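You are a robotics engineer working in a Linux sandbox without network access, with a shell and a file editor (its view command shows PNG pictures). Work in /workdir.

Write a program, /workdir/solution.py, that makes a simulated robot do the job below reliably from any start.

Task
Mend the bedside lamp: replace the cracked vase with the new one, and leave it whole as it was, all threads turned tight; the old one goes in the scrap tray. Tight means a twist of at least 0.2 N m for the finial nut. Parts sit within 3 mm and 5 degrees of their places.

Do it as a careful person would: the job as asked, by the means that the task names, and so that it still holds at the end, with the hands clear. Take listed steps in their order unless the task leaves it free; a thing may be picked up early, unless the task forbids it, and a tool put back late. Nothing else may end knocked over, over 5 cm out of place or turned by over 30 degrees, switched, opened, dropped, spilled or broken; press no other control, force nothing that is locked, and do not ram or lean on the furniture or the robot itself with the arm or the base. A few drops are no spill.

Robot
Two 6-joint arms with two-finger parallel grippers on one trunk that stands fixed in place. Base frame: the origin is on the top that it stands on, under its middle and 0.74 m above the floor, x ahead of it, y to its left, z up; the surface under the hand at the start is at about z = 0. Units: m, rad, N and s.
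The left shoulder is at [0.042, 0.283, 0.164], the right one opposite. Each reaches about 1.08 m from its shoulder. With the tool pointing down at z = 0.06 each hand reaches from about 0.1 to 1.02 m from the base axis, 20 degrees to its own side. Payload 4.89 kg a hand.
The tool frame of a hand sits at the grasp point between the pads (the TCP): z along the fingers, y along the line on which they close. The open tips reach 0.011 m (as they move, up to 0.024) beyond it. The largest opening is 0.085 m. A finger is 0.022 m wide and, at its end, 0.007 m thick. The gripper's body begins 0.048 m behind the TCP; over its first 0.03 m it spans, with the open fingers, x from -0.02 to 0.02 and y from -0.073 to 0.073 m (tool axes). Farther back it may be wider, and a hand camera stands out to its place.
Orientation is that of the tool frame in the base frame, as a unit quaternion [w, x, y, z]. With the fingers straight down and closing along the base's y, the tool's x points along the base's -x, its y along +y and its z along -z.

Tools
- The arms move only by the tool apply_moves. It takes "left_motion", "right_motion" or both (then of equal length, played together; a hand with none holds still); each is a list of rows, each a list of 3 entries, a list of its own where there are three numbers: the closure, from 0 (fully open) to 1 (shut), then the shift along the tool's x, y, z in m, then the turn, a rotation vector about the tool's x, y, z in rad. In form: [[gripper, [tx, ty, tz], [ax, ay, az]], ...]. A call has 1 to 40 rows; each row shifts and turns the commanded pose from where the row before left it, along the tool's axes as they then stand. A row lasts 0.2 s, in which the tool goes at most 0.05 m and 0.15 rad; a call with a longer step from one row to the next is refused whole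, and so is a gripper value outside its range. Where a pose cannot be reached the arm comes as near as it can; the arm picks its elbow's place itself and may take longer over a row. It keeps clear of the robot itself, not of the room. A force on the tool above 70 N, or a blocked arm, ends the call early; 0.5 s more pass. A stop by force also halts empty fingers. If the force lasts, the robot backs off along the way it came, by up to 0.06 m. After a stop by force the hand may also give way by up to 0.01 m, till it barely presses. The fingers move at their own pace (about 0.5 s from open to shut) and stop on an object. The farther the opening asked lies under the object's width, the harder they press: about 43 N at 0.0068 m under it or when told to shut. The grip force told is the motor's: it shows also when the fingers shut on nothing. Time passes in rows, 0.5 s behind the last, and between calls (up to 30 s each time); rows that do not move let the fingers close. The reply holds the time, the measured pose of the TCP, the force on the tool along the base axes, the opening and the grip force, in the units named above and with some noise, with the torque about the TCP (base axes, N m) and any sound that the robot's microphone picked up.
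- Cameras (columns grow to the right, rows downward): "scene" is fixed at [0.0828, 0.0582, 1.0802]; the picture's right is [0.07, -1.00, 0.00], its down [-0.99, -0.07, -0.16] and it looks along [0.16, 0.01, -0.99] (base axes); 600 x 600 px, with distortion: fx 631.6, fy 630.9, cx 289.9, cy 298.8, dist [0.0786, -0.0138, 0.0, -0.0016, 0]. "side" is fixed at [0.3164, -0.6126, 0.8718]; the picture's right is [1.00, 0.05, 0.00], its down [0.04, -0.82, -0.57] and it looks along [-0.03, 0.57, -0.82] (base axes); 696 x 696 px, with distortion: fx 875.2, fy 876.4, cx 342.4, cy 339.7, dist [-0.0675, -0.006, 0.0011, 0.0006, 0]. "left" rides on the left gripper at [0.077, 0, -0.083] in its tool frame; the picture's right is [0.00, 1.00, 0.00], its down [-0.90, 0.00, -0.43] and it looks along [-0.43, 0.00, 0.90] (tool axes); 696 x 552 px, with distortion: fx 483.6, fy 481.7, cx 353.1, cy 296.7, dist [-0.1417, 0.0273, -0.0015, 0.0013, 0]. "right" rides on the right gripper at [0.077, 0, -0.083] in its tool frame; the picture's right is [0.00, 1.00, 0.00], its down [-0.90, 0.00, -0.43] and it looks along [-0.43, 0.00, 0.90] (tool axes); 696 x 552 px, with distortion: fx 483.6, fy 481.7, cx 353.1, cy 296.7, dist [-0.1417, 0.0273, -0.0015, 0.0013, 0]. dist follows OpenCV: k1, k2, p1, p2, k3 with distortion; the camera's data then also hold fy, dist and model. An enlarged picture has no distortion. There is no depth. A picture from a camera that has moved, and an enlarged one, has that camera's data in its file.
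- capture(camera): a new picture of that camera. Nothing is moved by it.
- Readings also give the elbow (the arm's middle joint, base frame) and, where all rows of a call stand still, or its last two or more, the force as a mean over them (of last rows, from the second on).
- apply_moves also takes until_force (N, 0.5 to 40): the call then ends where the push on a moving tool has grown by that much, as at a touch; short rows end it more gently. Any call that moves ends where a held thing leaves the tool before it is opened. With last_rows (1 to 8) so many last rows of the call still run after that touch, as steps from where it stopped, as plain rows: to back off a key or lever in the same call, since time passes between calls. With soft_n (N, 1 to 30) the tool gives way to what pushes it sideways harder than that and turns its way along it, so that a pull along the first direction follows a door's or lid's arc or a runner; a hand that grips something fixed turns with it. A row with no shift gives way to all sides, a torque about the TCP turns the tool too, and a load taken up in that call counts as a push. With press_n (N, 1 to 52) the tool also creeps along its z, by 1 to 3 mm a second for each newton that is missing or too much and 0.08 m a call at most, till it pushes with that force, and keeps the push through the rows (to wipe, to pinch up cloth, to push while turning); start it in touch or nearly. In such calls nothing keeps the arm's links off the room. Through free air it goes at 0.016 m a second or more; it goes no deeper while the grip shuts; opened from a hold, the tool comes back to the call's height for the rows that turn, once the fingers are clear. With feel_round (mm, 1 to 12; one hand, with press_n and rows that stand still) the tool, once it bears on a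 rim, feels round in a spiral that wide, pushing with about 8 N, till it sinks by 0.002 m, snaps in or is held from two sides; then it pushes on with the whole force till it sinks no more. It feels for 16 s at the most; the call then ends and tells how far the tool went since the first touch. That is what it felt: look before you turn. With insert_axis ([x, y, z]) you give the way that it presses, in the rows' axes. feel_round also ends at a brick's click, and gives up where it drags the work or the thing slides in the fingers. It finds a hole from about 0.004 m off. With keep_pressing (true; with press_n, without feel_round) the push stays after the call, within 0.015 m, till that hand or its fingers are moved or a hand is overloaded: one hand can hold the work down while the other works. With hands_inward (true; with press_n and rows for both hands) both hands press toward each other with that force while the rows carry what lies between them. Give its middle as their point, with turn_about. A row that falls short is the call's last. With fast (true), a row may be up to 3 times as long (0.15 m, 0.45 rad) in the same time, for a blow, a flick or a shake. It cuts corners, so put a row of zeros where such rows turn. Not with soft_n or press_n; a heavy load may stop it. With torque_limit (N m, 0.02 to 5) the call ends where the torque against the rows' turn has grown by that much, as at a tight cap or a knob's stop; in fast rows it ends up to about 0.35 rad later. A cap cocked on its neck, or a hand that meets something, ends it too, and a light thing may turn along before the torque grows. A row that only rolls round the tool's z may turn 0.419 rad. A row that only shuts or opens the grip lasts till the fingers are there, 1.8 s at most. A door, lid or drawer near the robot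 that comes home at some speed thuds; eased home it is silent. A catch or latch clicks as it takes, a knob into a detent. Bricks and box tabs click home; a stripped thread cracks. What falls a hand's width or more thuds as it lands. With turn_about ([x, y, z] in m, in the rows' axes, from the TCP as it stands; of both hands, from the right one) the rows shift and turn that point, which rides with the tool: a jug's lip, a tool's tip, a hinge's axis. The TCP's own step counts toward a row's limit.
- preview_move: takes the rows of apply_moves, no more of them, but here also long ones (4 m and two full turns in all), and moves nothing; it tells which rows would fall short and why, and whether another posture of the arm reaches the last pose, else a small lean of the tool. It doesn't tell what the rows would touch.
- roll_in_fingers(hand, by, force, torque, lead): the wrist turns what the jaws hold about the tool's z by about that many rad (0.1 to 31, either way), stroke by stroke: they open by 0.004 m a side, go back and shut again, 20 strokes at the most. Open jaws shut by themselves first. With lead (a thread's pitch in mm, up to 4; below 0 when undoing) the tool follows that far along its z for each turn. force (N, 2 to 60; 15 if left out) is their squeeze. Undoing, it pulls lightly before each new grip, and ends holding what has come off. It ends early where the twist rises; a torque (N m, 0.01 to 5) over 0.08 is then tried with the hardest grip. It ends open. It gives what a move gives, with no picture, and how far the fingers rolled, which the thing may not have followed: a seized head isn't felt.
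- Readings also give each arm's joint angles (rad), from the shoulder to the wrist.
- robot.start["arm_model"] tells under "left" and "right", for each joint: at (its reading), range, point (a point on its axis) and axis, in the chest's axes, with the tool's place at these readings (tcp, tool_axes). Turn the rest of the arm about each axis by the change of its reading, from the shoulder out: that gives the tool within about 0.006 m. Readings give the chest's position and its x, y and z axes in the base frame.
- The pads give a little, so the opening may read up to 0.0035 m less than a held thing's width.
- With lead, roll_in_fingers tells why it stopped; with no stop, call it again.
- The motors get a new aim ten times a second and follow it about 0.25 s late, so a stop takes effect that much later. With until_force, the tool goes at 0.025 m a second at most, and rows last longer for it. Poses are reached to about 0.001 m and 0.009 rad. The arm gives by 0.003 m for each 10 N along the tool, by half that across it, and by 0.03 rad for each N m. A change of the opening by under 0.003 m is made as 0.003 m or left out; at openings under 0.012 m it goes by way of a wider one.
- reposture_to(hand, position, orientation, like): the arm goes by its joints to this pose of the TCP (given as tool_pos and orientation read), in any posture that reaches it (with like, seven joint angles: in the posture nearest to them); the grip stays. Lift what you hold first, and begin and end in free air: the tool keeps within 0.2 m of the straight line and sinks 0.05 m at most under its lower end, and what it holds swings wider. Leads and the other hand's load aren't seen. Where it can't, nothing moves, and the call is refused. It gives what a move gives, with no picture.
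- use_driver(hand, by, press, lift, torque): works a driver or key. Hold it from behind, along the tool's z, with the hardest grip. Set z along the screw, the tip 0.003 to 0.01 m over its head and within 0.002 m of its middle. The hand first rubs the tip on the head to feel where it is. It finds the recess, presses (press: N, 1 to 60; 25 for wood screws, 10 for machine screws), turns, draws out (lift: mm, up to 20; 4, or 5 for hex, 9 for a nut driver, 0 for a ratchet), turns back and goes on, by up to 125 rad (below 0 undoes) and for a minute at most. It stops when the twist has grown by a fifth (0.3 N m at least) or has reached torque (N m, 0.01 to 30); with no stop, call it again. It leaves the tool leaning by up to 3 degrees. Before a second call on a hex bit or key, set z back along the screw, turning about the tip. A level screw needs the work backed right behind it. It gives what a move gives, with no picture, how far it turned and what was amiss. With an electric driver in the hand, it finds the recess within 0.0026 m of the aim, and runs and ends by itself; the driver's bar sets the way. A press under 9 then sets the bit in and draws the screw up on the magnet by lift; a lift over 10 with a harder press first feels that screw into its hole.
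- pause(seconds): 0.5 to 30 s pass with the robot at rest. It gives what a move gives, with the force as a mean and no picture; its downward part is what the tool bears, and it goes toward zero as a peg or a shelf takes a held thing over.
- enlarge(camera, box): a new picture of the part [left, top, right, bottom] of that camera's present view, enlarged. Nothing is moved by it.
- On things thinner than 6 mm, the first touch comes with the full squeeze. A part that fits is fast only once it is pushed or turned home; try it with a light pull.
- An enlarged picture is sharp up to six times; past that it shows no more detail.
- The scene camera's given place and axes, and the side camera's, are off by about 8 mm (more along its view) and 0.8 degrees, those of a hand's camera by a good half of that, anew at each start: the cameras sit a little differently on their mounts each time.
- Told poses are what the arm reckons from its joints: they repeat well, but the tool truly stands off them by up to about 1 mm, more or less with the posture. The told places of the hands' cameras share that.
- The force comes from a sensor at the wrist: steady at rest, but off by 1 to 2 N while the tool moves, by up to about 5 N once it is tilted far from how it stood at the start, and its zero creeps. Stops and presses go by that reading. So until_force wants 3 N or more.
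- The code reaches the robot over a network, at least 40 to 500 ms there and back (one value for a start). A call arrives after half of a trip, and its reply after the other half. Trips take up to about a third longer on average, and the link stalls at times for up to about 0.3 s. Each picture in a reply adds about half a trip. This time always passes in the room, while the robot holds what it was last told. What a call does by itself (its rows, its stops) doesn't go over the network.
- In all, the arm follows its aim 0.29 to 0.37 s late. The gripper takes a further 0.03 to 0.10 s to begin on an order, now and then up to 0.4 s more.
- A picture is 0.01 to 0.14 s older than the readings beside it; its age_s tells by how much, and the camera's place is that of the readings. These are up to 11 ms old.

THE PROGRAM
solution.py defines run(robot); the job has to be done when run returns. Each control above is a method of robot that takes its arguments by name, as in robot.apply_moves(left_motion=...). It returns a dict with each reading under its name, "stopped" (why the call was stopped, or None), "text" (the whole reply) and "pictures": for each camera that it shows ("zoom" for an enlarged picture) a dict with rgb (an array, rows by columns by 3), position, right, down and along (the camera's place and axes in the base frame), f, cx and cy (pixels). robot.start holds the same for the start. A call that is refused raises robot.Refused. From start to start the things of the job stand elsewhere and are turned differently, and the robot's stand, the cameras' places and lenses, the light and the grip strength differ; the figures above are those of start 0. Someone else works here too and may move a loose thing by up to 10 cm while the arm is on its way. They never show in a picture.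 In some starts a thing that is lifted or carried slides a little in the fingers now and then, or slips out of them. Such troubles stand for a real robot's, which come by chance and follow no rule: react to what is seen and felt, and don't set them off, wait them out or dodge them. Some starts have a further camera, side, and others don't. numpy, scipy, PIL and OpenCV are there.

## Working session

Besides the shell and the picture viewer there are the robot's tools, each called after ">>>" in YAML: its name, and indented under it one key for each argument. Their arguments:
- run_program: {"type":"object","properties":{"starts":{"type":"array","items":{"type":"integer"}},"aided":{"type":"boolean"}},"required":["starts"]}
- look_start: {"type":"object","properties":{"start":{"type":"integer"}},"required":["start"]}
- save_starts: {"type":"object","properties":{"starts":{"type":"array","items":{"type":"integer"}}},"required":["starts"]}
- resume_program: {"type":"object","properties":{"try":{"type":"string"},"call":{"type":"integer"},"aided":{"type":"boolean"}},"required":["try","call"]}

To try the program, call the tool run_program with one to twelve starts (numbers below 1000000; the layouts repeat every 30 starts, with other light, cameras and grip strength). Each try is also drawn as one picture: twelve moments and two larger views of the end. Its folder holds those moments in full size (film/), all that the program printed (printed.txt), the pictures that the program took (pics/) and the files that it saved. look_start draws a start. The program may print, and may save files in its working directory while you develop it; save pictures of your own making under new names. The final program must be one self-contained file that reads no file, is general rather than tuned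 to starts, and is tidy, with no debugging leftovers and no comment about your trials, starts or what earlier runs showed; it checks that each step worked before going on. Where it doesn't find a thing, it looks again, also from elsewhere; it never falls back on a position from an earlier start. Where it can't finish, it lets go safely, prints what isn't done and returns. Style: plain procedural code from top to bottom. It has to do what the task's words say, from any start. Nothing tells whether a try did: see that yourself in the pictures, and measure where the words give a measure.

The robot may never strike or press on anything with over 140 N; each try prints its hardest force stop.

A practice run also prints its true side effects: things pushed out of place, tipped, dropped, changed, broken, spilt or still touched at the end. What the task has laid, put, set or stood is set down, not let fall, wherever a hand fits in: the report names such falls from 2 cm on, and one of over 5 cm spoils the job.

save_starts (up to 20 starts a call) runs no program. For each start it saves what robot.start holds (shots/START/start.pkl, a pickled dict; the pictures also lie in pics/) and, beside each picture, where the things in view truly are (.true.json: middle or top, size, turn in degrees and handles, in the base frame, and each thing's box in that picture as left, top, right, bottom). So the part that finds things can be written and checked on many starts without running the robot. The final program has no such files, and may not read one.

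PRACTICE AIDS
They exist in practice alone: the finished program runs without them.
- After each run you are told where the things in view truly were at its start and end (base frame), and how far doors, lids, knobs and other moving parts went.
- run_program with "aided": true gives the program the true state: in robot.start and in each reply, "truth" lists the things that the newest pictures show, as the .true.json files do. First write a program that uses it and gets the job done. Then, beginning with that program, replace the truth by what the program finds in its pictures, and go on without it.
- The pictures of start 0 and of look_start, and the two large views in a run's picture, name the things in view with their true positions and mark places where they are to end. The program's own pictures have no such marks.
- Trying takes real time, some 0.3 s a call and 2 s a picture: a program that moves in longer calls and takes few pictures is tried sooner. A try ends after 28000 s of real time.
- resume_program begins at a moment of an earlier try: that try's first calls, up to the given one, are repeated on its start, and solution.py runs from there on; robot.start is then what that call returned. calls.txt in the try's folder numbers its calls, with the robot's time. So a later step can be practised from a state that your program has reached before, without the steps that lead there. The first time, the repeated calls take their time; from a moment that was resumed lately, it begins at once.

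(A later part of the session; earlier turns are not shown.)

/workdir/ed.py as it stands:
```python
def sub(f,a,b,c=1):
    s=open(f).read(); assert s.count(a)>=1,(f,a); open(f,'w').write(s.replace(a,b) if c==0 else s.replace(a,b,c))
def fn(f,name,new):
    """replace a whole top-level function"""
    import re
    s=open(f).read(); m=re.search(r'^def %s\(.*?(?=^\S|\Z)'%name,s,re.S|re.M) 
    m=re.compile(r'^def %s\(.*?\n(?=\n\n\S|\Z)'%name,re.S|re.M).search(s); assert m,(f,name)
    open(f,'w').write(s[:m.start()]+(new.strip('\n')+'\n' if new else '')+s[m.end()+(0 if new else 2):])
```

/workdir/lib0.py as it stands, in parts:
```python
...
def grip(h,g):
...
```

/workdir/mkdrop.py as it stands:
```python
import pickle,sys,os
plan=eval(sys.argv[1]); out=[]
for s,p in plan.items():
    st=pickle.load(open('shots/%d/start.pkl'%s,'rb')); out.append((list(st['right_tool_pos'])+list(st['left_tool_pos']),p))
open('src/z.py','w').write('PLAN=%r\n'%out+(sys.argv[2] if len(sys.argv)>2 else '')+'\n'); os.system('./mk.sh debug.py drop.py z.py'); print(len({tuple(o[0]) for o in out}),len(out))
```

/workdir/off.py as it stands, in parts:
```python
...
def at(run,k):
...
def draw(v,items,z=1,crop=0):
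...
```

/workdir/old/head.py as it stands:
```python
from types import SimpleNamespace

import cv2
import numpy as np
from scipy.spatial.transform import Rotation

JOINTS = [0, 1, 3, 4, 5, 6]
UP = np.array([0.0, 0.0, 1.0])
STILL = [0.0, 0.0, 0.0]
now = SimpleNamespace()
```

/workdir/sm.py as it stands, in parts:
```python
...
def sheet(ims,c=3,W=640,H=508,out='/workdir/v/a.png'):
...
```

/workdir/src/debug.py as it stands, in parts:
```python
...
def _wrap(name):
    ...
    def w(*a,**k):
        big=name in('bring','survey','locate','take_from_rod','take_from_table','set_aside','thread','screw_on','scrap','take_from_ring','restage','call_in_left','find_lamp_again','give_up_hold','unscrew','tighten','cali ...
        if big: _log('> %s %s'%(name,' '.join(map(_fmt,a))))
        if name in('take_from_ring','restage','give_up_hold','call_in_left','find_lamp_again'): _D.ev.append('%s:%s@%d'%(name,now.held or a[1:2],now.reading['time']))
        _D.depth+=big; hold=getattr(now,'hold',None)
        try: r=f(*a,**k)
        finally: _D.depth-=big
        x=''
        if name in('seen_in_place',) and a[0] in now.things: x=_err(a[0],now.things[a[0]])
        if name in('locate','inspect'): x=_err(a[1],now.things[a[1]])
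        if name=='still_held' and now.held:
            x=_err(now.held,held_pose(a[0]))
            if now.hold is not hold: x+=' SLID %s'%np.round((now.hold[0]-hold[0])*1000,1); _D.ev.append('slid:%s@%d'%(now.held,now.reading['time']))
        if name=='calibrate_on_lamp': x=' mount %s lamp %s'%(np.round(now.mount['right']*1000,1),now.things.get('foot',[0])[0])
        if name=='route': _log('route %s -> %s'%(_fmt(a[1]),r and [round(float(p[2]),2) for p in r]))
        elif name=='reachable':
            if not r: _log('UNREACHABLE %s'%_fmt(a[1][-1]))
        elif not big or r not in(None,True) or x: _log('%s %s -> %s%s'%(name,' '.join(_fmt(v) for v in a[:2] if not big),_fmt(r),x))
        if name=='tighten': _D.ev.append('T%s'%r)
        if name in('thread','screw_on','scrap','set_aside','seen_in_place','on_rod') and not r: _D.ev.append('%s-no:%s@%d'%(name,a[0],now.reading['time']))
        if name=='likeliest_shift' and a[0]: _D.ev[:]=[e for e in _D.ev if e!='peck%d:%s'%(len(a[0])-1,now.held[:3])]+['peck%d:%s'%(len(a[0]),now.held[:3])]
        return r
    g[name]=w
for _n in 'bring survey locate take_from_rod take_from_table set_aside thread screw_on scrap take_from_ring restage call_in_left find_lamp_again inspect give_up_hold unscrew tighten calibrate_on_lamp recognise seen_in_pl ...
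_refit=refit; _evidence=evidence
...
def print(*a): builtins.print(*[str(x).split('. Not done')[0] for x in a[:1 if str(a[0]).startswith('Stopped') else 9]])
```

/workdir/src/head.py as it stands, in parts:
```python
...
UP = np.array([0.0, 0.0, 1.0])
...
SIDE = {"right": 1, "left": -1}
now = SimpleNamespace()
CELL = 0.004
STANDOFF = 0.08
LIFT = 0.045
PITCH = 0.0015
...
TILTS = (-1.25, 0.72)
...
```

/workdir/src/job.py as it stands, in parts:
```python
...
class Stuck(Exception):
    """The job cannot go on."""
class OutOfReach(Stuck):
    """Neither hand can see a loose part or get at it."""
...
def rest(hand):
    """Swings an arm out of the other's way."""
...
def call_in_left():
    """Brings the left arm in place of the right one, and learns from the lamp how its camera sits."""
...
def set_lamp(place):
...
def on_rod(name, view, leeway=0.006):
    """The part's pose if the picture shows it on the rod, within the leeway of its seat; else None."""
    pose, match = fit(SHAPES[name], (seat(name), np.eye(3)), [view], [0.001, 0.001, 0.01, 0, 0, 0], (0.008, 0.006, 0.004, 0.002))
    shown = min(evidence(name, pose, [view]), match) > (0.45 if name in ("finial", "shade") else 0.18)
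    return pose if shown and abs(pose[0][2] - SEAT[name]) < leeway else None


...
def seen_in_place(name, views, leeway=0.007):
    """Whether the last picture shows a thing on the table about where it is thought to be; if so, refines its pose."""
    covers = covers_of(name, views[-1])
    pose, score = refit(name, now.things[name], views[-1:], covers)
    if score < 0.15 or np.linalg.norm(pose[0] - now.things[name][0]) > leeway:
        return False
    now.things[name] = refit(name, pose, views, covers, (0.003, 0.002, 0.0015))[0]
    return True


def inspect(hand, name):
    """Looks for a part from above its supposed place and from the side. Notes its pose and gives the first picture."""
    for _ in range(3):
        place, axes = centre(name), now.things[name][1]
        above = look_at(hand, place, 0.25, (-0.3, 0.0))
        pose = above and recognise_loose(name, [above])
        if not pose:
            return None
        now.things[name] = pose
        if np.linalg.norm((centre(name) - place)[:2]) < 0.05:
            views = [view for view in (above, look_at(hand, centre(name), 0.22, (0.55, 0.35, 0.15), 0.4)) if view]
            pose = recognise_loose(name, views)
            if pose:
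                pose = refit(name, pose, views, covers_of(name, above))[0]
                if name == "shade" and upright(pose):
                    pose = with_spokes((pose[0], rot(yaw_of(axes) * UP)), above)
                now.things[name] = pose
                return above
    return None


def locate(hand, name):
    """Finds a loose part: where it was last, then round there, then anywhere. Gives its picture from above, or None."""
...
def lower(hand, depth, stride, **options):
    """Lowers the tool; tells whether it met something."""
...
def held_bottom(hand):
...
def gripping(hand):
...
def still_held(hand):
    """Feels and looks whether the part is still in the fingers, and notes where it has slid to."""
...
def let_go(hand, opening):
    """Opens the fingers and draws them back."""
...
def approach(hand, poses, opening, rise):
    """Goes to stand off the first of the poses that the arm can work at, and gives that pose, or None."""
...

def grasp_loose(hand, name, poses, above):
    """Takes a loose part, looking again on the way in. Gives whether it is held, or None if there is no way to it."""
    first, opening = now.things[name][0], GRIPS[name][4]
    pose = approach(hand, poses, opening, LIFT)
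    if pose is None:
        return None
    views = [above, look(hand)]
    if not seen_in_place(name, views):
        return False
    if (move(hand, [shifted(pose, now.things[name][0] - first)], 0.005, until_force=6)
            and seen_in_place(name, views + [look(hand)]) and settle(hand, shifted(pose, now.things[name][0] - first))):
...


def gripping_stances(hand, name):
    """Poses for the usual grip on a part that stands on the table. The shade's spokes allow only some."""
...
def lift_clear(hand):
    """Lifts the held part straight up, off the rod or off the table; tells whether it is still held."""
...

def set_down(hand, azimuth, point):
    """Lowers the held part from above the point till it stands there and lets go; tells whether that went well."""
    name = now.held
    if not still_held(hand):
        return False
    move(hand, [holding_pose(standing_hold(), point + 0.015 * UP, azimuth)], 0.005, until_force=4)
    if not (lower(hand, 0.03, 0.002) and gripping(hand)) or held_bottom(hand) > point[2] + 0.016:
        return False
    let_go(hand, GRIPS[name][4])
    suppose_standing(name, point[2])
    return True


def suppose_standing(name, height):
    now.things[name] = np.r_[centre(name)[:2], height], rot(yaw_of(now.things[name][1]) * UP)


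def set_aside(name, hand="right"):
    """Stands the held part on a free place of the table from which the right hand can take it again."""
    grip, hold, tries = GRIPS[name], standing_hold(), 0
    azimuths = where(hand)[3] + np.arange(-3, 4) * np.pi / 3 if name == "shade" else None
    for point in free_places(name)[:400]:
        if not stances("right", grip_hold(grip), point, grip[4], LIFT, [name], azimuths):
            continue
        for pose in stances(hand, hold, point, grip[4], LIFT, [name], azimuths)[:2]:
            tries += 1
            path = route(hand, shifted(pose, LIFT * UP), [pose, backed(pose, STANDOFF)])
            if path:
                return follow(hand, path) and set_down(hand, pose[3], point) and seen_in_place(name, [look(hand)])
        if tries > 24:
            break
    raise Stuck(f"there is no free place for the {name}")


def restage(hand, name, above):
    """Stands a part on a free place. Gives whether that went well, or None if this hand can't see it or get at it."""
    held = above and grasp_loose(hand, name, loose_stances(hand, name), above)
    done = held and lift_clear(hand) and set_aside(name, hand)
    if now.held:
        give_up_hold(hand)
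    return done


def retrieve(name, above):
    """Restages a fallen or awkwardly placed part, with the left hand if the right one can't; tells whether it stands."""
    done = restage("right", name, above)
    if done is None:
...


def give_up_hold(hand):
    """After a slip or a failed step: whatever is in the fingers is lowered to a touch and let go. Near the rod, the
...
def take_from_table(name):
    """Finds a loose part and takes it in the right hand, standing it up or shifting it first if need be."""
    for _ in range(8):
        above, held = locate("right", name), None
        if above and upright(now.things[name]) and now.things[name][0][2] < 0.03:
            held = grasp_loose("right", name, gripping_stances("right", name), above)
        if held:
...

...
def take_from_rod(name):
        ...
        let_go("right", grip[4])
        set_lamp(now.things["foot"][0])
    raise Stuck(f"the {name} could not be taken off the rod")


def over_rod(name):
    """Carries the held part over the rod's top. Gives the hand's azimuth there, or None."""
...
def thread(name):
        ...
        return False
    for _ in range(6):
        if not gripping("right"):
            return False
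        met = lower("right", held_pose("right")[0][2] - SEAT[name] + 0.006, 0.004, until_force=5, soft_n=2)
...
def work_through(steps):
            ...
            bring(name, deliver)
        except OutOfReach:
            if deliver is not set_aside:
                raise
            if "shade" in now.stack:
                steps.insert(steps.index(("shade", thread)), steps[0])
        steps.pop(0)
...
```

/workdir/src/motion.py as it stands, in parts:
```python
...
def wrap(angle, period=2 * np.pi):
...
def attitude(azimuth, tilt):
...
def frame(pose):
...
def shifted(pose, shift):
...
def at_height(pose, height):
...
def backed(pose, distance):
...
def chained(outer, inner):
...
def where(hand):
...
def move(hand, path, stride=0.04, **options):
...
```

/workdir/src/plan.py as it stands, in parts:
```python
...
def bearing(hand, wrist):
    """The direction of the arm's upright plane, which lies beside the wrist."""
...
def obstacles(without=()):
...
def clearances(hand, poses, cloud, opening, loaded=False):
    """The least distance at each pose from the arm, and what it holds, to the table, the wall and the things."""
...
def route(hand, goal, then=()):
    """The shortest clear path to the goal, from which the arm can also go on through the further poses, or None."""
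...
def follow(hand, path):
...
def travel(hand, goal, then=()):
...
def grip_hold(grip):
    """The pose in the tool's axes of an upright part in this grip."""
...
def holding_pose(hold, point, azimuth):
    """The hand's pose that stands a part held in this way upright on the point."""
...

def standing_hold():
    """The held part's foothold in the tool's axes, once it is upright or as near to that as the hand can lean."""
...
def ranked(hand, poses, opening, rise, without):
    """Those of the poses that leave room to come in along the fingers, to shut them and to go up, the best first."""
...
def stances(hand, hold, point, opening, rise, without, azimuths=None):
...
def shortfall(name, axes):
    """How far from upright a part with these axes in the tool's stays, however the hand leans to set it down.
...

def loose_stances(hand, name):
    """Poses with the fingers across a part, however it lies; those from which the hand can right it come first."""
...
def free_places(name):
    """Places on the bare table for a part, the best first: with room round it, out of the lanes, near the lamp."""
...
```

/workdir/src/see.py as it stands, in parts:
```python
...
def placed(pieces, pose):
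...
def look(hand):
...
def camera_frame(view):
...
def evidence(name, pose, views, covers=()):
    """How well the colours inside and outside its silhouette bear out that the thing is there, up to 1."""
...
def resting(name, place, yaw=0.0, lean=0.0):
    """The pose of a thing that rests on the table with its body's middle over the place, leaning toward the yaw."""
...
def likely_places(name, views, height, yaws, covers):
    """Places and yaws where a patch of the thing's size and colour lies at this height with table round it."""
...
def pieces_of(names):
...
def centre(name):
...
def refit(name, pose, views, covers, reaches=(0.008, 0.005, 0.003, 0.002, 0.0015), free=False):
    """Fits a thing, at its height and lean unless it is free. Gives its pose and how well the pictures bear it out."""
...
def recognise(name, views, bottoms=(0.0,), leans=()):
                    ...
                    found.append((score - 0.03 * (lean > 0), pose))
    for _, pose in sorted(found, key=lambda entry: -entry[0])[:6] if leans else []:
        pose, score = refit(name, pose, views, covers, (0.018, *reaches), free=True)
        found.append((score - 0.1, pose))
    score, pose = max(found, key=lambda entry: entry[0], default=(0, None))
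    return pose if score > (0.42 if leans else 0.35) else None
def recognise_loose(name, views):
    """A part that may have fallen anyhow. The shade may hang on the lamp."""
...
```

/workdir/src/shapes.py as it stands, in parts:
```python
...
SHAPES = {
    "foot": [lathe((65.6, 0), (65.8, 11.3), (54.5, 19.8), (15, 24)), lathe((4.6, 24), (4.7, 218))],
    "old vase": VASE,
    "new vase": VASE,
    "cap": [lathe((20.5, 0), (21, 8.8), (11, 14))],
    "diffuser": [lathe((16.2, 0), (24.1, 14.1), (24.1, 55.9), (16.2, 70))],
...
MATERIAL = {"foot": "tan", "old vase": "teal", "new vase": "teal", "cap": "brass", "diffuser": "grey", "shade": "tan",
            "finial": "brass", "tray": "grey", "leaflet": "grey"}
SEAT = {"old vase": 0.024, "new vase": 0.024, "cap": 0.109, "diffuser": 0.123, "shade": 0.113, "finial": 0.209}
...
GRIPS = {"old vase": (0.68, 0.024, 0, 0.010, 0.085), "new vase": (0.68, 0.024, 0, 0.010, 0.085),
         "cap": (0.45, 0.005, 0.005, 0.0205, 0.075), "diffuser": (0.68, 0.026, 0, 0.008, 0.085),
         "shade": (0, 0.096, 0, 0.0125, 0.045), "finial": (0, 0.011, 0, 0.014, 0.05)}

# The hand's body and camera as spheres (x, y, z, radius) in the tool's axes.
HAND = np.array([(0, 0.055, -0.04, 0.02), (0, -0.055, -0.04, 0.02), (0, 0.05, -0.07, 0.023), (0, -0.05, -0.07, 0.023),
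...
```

```bash
cd /workdir && cp -r src src_bak_020 && cat > e30.py <<'E'
from ed import *
# covers
fn('src/see.py','covers_of','''
def lies_on(name, other):
    """Whether a thing's middle is over the tray or the lamp's foot."""
    footprint = cv2.convexHull(pieces_of([other])[0][:, :2].astype(np.float32))
    return cv2.pointPolygonTest(footprint, centre(name)[:2].tolist(), False) > 0


def covers_of(name, view=None):
    """The pieces of other things that may hide this one: all of them, or those nearer to the view's camera.

    A part of another colour may lie in the tray or on the lamp's foot; then those don't count against it."""
    pieces = []
    for other in now.things.keys() - {name}:
        beneath = other in ("tray", "foot") and name in SEAT and MATERIAL[other] != MATERIAL[name]
        pieces += pieces_of([other])[int(beneath and (view is None or lies_on(name, other))):]
    if view is None:
        return pieces
    eye = camera_frame(view)[0]
    return [piece for piece in pieces if np.linalg.norm(piece.mean(0) - eye) < np.linalg.norm(centre(name) - eye)]
''')
sub('src/see.py','''    for _, pose in sorted(found, key=lambda entry: -entry[0])[:6] if leans else []:
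        pose, score = refit(name, pose, views, covers, (0.018, *reaches), free=True)
        found.append((score - 0.1, pose))
''','''    for _, (origin, axes) in sorted(found, key=lambda entry: -entry[0])[:6] if leans else []:
        for slide, free in ((0.0, True), (0.02, False), (-0.02, False)):
            seed = origin + slide * axes[:, 2] * (1, 1, 0), axes
            pose, score = refit(name, seed, views, covers, (0.018, *reaches), free)
            found.append((score - (0.1 if free else 0.03), pose))
''')
# holds
fn('src/plan.py','standing_hold','''
def resting_hold():
    """The held part's foothold in the tool's axes once it is as upright as the hand can lean it, and whether it will
    stand then. A tall part that would topple is laid level instead."""
    tilts = np.linspace(*TILTS, 400)
    leans = np.arccos(np.clip(attitude(0 * tilts, tilts)[:, 2] @ now.hold[1][:, 2], -1, 1))
    stands = leans.min() < 0.45 or now.held in ("cap", "shade")
    axes = attitude(np.float64(0), tilts[np.argmin(np.abs(leans - (0 if stands else np.pi / 2)) + 0.02 * np.abs(tilts))])
    points = np.vstack(placed(SHAPES[now.held], chained((np.zeros(3), axes), now.hold)))
    return (np.r_[(points.max(0) + points.min(0))[:2] / 2, points[:, 2].min()] @ axes, axes.T), stands
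''')
fn('src/plan.py','loose_stances','''
def loose_stances(hand, name, thing, opening, limit=np.inf, offsets=((0, 0.012),)):
    """Poses with the fingers across a part, however it lies; those from which the hand can right it come first.

    The offsets tell how far to take it off its middle, along the tool's x and toward the fingertips."""
    origin, axes = thing
    point = origin + max(GRIPS[name][1], SHAPES[name][-1][-1, 0, 2] - 0.045) * axes[:, 2]
    plane, floor, poses = bearing(hand, point), max(np.vstack(placed(SHAPES[name], thing))[:, 2].min(), 0), []
    any_way = name == "finial" or abs(axes[2, 2]) > 0.95
    azimuths = np.arctan2(axes[1, 2], axes[0, 2]) + np.arange(0, 12, 1 if any_way else 6) * np.pi / 6
    for azimuth in plane + wrap(azimuths - plane):
        for tilt in np.array([-1.1, -0.9, -0.6, -0.3, 0.0, 0.25, 0.45, 0.7]):
            tool = attitude(azimuth, tilt)
            lowest = floor + 0.0025 + 0.0225 * np.cos(tilt) + 0.011 * abs(np.sin(tilt))
            for x, z in offsets if shortfall(name, tool.T @ axes) < (1.35 if name == "shade" else limit) else []:
                pose = np.r_[point - tool @ (x, 0, z), azimuth, tilt]
                poses.append(at_height(pose, max(pose[2], lowest)))
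    poses = ranked(hand, poses, opening, LIFT, [name])
    return sorted(poses, key=lambda pose: round(shortfall(name, frame(pose)[1].T @ axes) / 0.3))


def ways_to_take(hand, name):
    """Yields openings and poses for a loose part: the usual ones, then snug and shallow ones for a part hemmed in."""
    opening, radius = GRIPS[name][4], SHAPES[name][0][..., 0].max()
    yield opening, loose_stances(hand, name, now.things[name], opening)
    opening = np.clip(2 * radius + 0.012, 0.042, opening)
    for depth in (0.012, 0.02 + radius / 4) if name != "shade" else ():
        offsets = [(x, depth) for x in (0, radius / 2, -radius / 2)]
        yield opening, loose_stances(hand, name, now.things[name], opening, offsets=offsets)
''')
j='src/job.py'
sub(j,'''> (0.45 if name in ("finial", "shade") else 0.18)''','''> (0.45 if name in ("finial", "shade", "cap") else 0.18)''')
sub(j,'''def grasp_loose(hand, name, poses, above):''','''def grasp_loose(hand, name, opening, poses, above):''')
sub(j,'''    first, opening = now.things[name][0], GRIPS[name][4]
    pose = approach(hand, poses, opening, LIFT)
''','''    first, pose = now.things[name][0], approach(hand, poses, opening, LIFT)
''')
sub(j,'''grasp_loose("right", name, gripping_stances("right", name), above)''','''grasp_loose("right", name, GRIPS[name][4], gripping_stances("right", name), above)''')
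fn(j,'set_down','''
def set_down(hand, azimuth, point):
    """Lowers the held part from above the point till it rests there and lets go; tells whether it stands."""
    name = now.held
    if not still_held(hand):
        return False
    hold, stands = resting_hold()
    move(hand, [holding_pose(hold, point + 0.015 * UP, azimuth)], 0.005, until_force=4)
    if not (lower(hand, 0.03, 0.002) and gripping(hand)) or held_bottom(hand) > point[2] + 0.016:
        return False
    let_go(hand, GRIPS[name][4])
    if stands:
        suppose_standing(name, point[2])
    return stands
''')
fn(j,'set_aside','''
def set_aside(name, hand="right"):
    """Puts the held part on a free place from which the right hand can take it again; tells whether it stands there.

    If this grip can't right it, it is laid so that the next one can."""
    grip, (hold, stands), tries = GRIPS[name], resting_hold(), 0
    azimuths = where(hand)[3] + np.arange(-3, 4) * np.pi / 3 if name == "shade" else None
    for point in free_places(name)[:400]:
        if not stances("right", grip_hold(grip), point, grip[4], LIFT, [name], azimuths):
            continue
        poses = stances(hand, hold, point, grip[4], LIFT, [name], azimuths)
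        if not stands:
            poses = [pose for pose in poses if loose_stances("right", name, chained(frame(pose), now.hold), grip[4], 0.3)]
        for pose in poses[:2]:
            tries += 1
            path = route(hand, shifted(pose, LIFT * UP), [pose, backed(pose, STANDOFF)])
            if path:
                return follow(hand, path) and set_down(hand, pose[3], point) and seen_in_place(name, [look(hand)], 0.02)
        if tries > 24:
            break
    raise Stuck(f"there is no free place for the {name}")
''')
fn(j,'restage','''
def restage(hand, name, above):
    """Puts a part on a free place. Gives whether it stands there, or None if this hand can't see it or get at it."""
    for opening, poses in ways_to_take(hand, name) if above else []:
        held = grasp_loose(hand, name, opening, poses, above)
        if held is not None:
            done = held and lift_clear(hand) and set_aside(name, hand)
            if now.held:
                give_up_hold(hand)
            return done
    return None
''')
fn(j,'retrieve','''
def clear_round(name):
    """Shifts a parked part that stands close to this one; tells whether there was one to shift."""
    for other in SEAT.keys() - {name, "old vase", *now.stack}:
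        if cKDTree(np.vstack(pieces_of([other]))).query(centre(name))[0] < 0.085:
            if restage("right", other, locate("right", other)) is not None:
                return True
    return False


def retrieve(name, above):
    """Restages a fallen or awkwardly placed part, with the left hand if the right one can't; tells whether it stands."""
    done = restage("right", name, above)
    if done is None and above and clear_round(name):
        return False
    if done is None:
        call_in_left()
        done = restage("left", name, locate("left", name))
        rest("left")
    if done is None:
        raise OutOfReach(f"the {name} is out of both hands' sight or reach")
    return done
''')
sub(j,'''        set_lamp(now.things["foot"][0])
    raise Stuck(f"the {name} could not be taken off the rod")
''','''        set_lamp(now.things["foot"][0])
    now.stack.remove(name)
    if not locate("right", name) or now.things[name][0][2] > 0.09:
        raise Stuck(f"the {name} could not be taken off the rod")
''')
sub(j,'''    for _ in range(6):
        if name in now.stack:
            take_from_rod(name)''','''    for _ in range(8):
        if name in now.stack:
            take_from_rod(name)''')
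sub(j,'''        except OutOfReach:
            if deliver is not set_aside:
                raise
            if "shade" in now.stack:
''','''        except OutOfReach:
            if deliver is not set_aside and not (deliver is scrap and lies_on(name, "tray")):
                raise
            if "shade" in now.stack:
''')
E
python3 e30.py && grep -n "standing_hold" src/*.py; cat > t22.py <<'E'
from off import *
v=at('020_start15',29); v2=at('020_start15',30); n='old vase'
for views in ([v],[v,v2]):
    t=time.time(); p=recognise_loose(n,views); print(p[0],p[1][:,2],time.time()-t)
now.things[n]=refit(n,p,[v,v2],covers_of(n,v))[0]
t=time.time()
for o,ps in ways_to_take('right',n): print(o,len(ps),ps[:2],time.time()-t)
v=at('020_start17',31); print(refit(n,now.things[n],[v],covers_of(n,v)),now.things[n][0])
E
python3 t22.py; grep -n "restage\|inspect" runs/020_start11/log.txt | head
```

```text
[ 0.312 -0.091  0.   ] [0. 0. 1.] 2.217498779296875
[ 0.367 -0.118  0.029] [-0.878  0.478 -0.029] 5.6278722286224365
0.085 0 [] 0.02419734001159668
0.068 0 [] 0.08604025840759277
0.068 26 [array([ 0.338, -0.103,  0.057, -0.486,  0.25 ]), array([ 0.332, -0.1  ,  0.058, -0.486,  0.45 ])] 0.16870832443237305
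((array([ 0.289, -0.052,  0.   ]), array([[1., 0., 0.],
       [0., 1., 0.],
       [0., 0., 1.]])), np.float64(0.41983628691228075)) [ 0.292 -0.054  0.   ]
113: 152.8   inspect right finial -> None err [-63.1, 218.2, 3.0] tilt 124
127: 163.0   inspect right finial -> view15 err [-3.5, 2.3, 3.0] tilt 124
129: 163.0  > restage right finial view15
151: 192.9   inspect left finial -> view19 err [4.2, -2.7, -0.3] tilt 124
153: 192.9  > restage left finial view19
```

```bash
cd /workdir && cat > t23.py <<'E'
from off import *
v=at('020_start15',29); n='old vase'; good=now.things[n]; v2=at('020_start15',30)
reaches=(0.018, 0.014, 0.01, 0.006, 0.003); ims=[]
for views in ([v],[v2],[v,v2]):
  for cov in (covers_of(n),covers_of(n,v)):
    for rs in (reaches,(0.008, 0.005, 0.003, 0.002, 0.0015)):
        p,s=refit(n,good,views,cov,rs); print(len(views),p[0],p[1][:,2],round(s,2),round(evidence(n,p,views,cov),2))
bad=(np.array([0.367,-0.118,0.029]),resting(n,np.zeros(3),np.arctan2(.478,-.878),1.6)[1])
p,s=refit(n,bad,[v,v2],covers_of(n),reaches); print(s,evidence(n,p,[v,v2],covers_of(n)))
g,s=refit(n,good,[v,v2],covers_of(n),reaches)
sheet([('a',draw(w,[(n,q)],2,60)) for q in (g,p) for w in (v,v2)],2)
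E
python3 t23.py
```

```text
1 [ 0.291 -0.079  0.029] [ 0.897 -0.441 -0.029] 0.83 0.87
1 [ 0.291 -0.08   0.029] [ 0.902 -0.431 -0.029] 0.78 0.88
1 [ 0.291 -0.079  0.029] [ 0.897 -0.441 -0.029] 0.83 0.87
1 [ 0.291 -0.08   0.029] [ 0.902 -0.431 -0.029] 0.78 0.88
1 [ 0.292 -0.077  0.029] [ 0.865 -0.5   -0.029] 0.74 0.78
1 [ 0.292 -0.077  0.029] [ 0.865 -0.5   -0.029] 0.68 0.78
1 [ 0.292 -0.077  0.029] [ 0.865 -0.502 -0.029] 0.71 0.75
1 [ 0.292 -0.077  0.029] [ 0.865 -0.501 -0.029] 0.65 0.75
2 [ 0.292 -0.078  0.029] [ 0.883 -0.468 -0.029] 0.76 0.81
2 [ 0.292 -0.077  0.029] [ 0.88  -0.474 -0.029] 0.71 0.8
2 [ 0.292 -0.078  0.029] [ 0.883 -0.468 -0.029] 0.75 0.79
2 [ 0.292 -0.077  0.029] [ 0.88  -0.474 -0.029] 0.69 0.79
0.47174309693608885 0.4693068908516371
```

View /workdir/v/a.png

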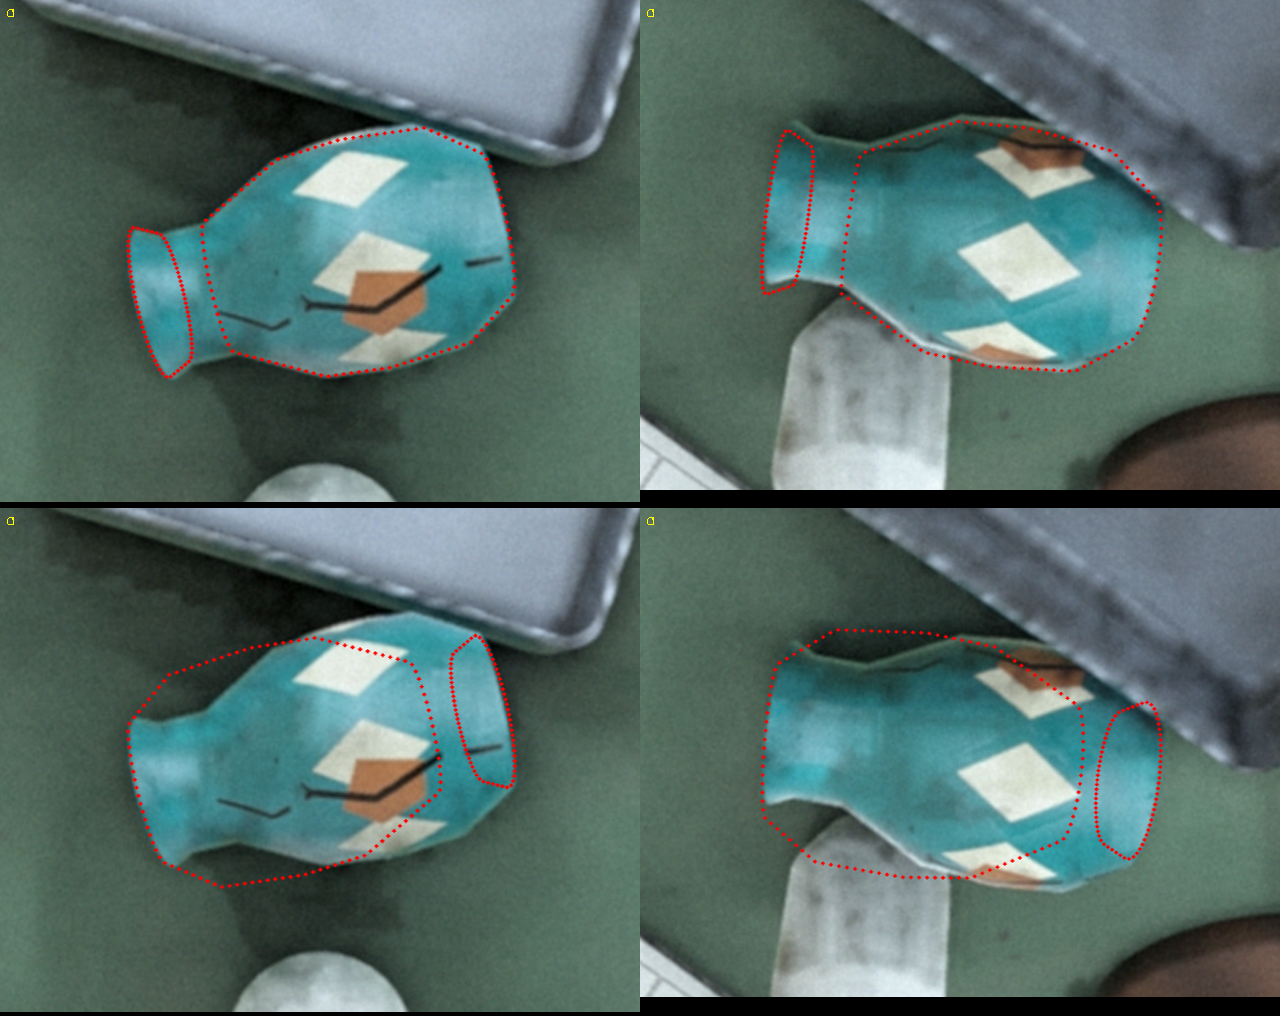

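```bash
cd /workdir && cat > e31.py <<'E'
from ed import *
fn('src/see.py','recognise','''
def fits_at(name, views, covers, place, facing, bottom, leans):
    """Scores and poses from fitting the thing round the place: upright, and at each lean turned every way."""
    fits = []
    for lean in (0.0, *leans):
        for yaw in np.arange(12) * np.pi / 6 if 0 < lean < 3 else [facing]:
            origin, axes = resting(name, place, yaw, lean)
            pose, score = refit(name, (origin + bottom * UP, axes), views, covers, FAR_REACHES)
            fits.append((score - 0.03 * (lean > 0), pose))
    return fits


def best_first(fits):
    return sorted(fits, key=lambda entry: -entry[0])


def recognise(name, views, bottoms=(0.0,), leans=()):
    """The pose at which the pictures show the thing, or None. It stands upright at one of these heights, unless leans
    are given: then it may also lie at those, or be propped on something."""
    covers, fits = covers_of(name), []
    facings = {"tray": np.arange(-1.6, 1.6, 0.1), "leaflet": np.arange(-0.7, 0.7, 0.05)}.get(name, [0.0])
    for bottom in bottoms:
        height = bottom + (0.0 if name == "leaflet" else 0.4 * SHAPES[name][0][-1, 0, 2])
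        found = [entry for place, facing in likely_places(name, views, height, facings, covers)
                 for entry in fits_at(name, views, covers, place, facing, bottom, leans)]
        for score, pose in best_first(found)[:2] if leans else []:
            if score < 0.7:
                found += fits_at(name, views, covers, middle_of(placed(SHAPES[name], pose)), 0.0, bottom, leans)
        fits += found
    for _, pose in best_first(fits)[:6] if leans else []:
        pose, score = refit(name, pose, views, covers, (0.018, *FAR_REACHES), free=True)
        fits.append((score - 0.1, pose))
    score, pose = best_first(fits)[0] if fits else (0, None)
    return pose if score > (0.42 if leans else 0.35) else None
''')
fn('src/see.py','centre','''
def middle_of(pieces):
    points = np.vstack(pieces)
    return (points.max(0) + points.min(0)) / 2


def centre(name):
    return middle_of(pieces_of([name]))
''')
sub('src/head.py','CELL = 0.004\n','CELL = 0.004\nFAR_REACHES = (0.018, 0.014, 0.01, 0.006, 0.003)\n')
E
python3 e31.py; python3 t22.py; cat t13.py | head -30
```

```text
[ 0.291 -0.08   0.038] [ 0.876 -0.426 -0.227] 3.3530972003936768
[ 0.291 -0.08   0.038] [ 0.879 -0.418 -0.227] 7.1339638233184814
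0.085 0 [] 0.02287888526916504
0.068 0 [] 0.07889509201049805
0.068 24 [array([ 0.325, -0.096,  0.059,  2.699,  0.45 ]), array([ 0.319, -0.094,  0.058,  2.699,  0.25 ])] 0.15414929389953613
((array([ 0.289, -0.052,  0.   ]), array([[1., 0., 0.],
       [0., 1., 0.],
       [0., 0., 1.]])), np.float64(0.41983628691228075)) [ 0.292 -0.054  0.   ]
from off import *
ims=[]
for s in (10,14,15,16,17):
    n=len(glob.glob('runs/018_start%d/s0*pkl'%s)); vs=[at('018_start%d'%s,k) for k in (n-3,n-2)]
    if 'shade' in now.stack: now.stack.remove('shade')
    T=vs[-1].T['shade']
    for w in (vs[:1],vs):
        t=time.process_time(); p=recognise_loose('shade',w)
        print(s,len(w),T['centre'],T.get('tilt'),p and (p[0]+.048*p[1][:,2],np.degrees(np.arccos(p[1][2,2])).round(),round(refit('shade',p,w,covers_of('shade'))[1],2)),'%.0fs'%(time.process_time()-t))
    if p:
        now.things['shade']=p; print('   ',[q.round(2) for q in loose_stances('right','shade')[:2]]); ims+=[(str(s),draw(v,[('shade',p)],1,40)) for v in vs]
    q=fit(SHAPES['shade'],(seat('shade'),I),[vs[1]],[0.001,0.001,0.01,0,0,0],(0.008,0.006,0.004,0.002)); print('    on rod',evidence('shade',q[0],[vs[1]]),q[1],q[0][0][2]-.113)
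sheet(ims,4,400,320)
```

```bash
cd /workdir && cat src/z.py | sed 's/\[[-0-9., ]*\], //g' | cut -c1-600; cat > t24.py <<'E'
from off import *
v=at('020_start11',14); v2=at('020_start11',15); n='finial'
v3=at('020_start11',16)
print(v3.T['finial'], now.things['tray'][0], v3.T['tray']['top'])
now.things[n]=recognise_loose(n,[v2,v3]); print(now.things[n][0],now.things[n][1][:,2],centre(n))
t=time.time()
for o,ps in ways_to_take('right',n): print(o,len(ps),ps[:2],time.time()-t)
sheet([('a',draw(w,[(n,now.things[n]),('tray',now.things['tray'])])) for w in (v2,v3)],2)
E
python3 t24.py
```

```text
PLAN=[(('finial', 1, -0.012)), (('finial', 1, -0.022)), (('finial', 1, -0.032)), (('cap', 1, -0.03)), (('diffuser', 1, -0.05)), (('old vase', 1, -0.05)), (('finial', 1, -0.06)), (('old vase', 1, -0.15)), (('shade', 1, -0.05)), (('cap', 1, -0.1))]
_br=bring
def bring(n,d):
    _br(n,d)
    if _X.plan==(): raise Stuck('RECOVERED')
{'name': 'finial nut', 'centre': [0.352, -0.145, 0.012], 'size': [0.027, 0.027, 0.03], 'yaw': -106.0, 'tilt': 124, 'foot_top_z': [-0.011, 0.035]} [ 0.397 -0.23   0.   ] [0.395, -0.231, 0.004]
[ 0.349 -0.143  0.   ] [0. 0. 1.] [ 0.349 -0.143  0.015]
0.05 0 [] 0.09224176406860352
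0.042 7 [array([ 0.349, -0.136,  0.025,  1.571,  0.   ]), array([ 0.349, -0.133,  0.027,  1.571, -0.3  ])] 0.3416311740875244
0.042 12 [array([ 0.349, -0.129,  0.031,  1.571, -0.3  ]), array([ 0.349, -0.136,  0.034,  1.571,  0.   ])] 0.6038014888763428
```

View /workdir/v/a.png

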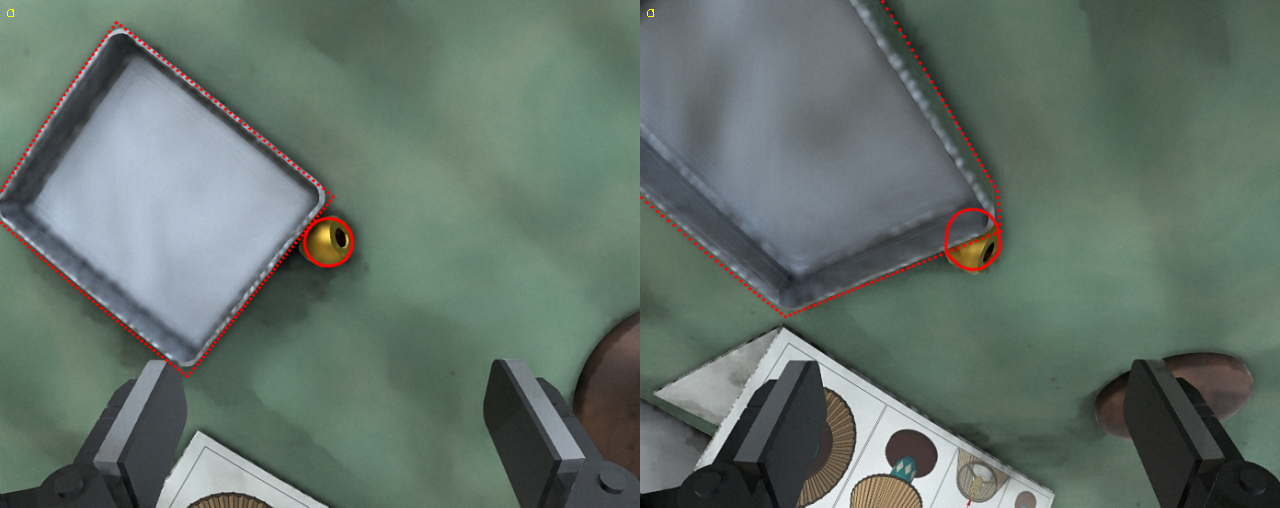

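```bash
cd /workdir && cat > e32.py <<'E'
from ed import *
j='src/job.py'
fn(j,'look_at','''
def look_at(hand, point, distance, tilts, turn=0.0, subject=None):
    """Brings the hand's camera to about this distance from the point and takes a picture; None if it can't.

    With a subject, it prefers a side from which nothing else hides the point."""
    azimuths = bearing(hand, point) + 0.3 * SIDE[hand] + turn + np.array([0, 0.6, -0.6, 1.2, -1.2, 1.8, -1.8, 2.4, -2.4])
    poses = np.array([np.r_[point - attitude(azimuth, np.float64(tilt)) @ (EYE + (distance + further) * GAZE), azimuth, tilt]
                      for further in (0.0, 0.07, 0.15) for azimuth in azimuths for tilt in tilts])
    poses = poses[clearances(hand, poses, obstacles([now.held]), 0.085) > 0.025]
    if subject:
        lines = point - (frame(poses)[1] @ GAZE)[:, None] * np.arange(0.012, distance, 0.005)[:, None]
        poses = poses[np.argsort(obstacles([subject]).query(lines)[0].min(1) < 0.007, kind="stable")]
    return look(hand) if any(travel(hand, pose) for pose in poses[:8]) else None
''')
sub(j,'above = look_at(hand, place, 0.25, (-0.3, 0.0))','above = look_at(hand, place, 0.25, (-0.3, 0.0), 0.0, name)')
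sub(j,'(0.55, 0.35, 0.15), 0.4)) if view]','(0.55, 0.35, 0.15), 0.4, name)) if view]')
sub('src/shapes.py','''# The hand's body and camera''','''# The hand camera's place and its line of sight between the fingers, in the tool's axes.
EYE, GAZE = np.array([0.077, 0, -0.083]), np.array([-0.36, 0, 0.93])

# The hand's body and camera''')
sub('src/debug.py',"'restage','give_up_hold','call_in_left','find_lamp_again'): _D.ev","'restage','give_up_hold','call_in_left','find_lamp_again','clear_round'): _D.ev")
sub('src/debug.py',"likeliest_shift'.split()","likeliest_shift clear_round approach'.split()")
E
python3 e32.py; python3 mkdrop.py "{10:('finial',1,-.012),11:('finial',1,-.022),12:('finial',1,-.032),13:('cap',1,-.03),14:('diffuser',1,-.05),15:('old vase',1,-.05),16:('finial',1,-.06),17:('old vase',1,-.15),18:('old vase',1,-.09),19:('finial',1,-.09),20:('finial',1,-.03),21:('old vase',1,-.03)}" "$(cat src/stop.txt)"
```

```text
12 12
```

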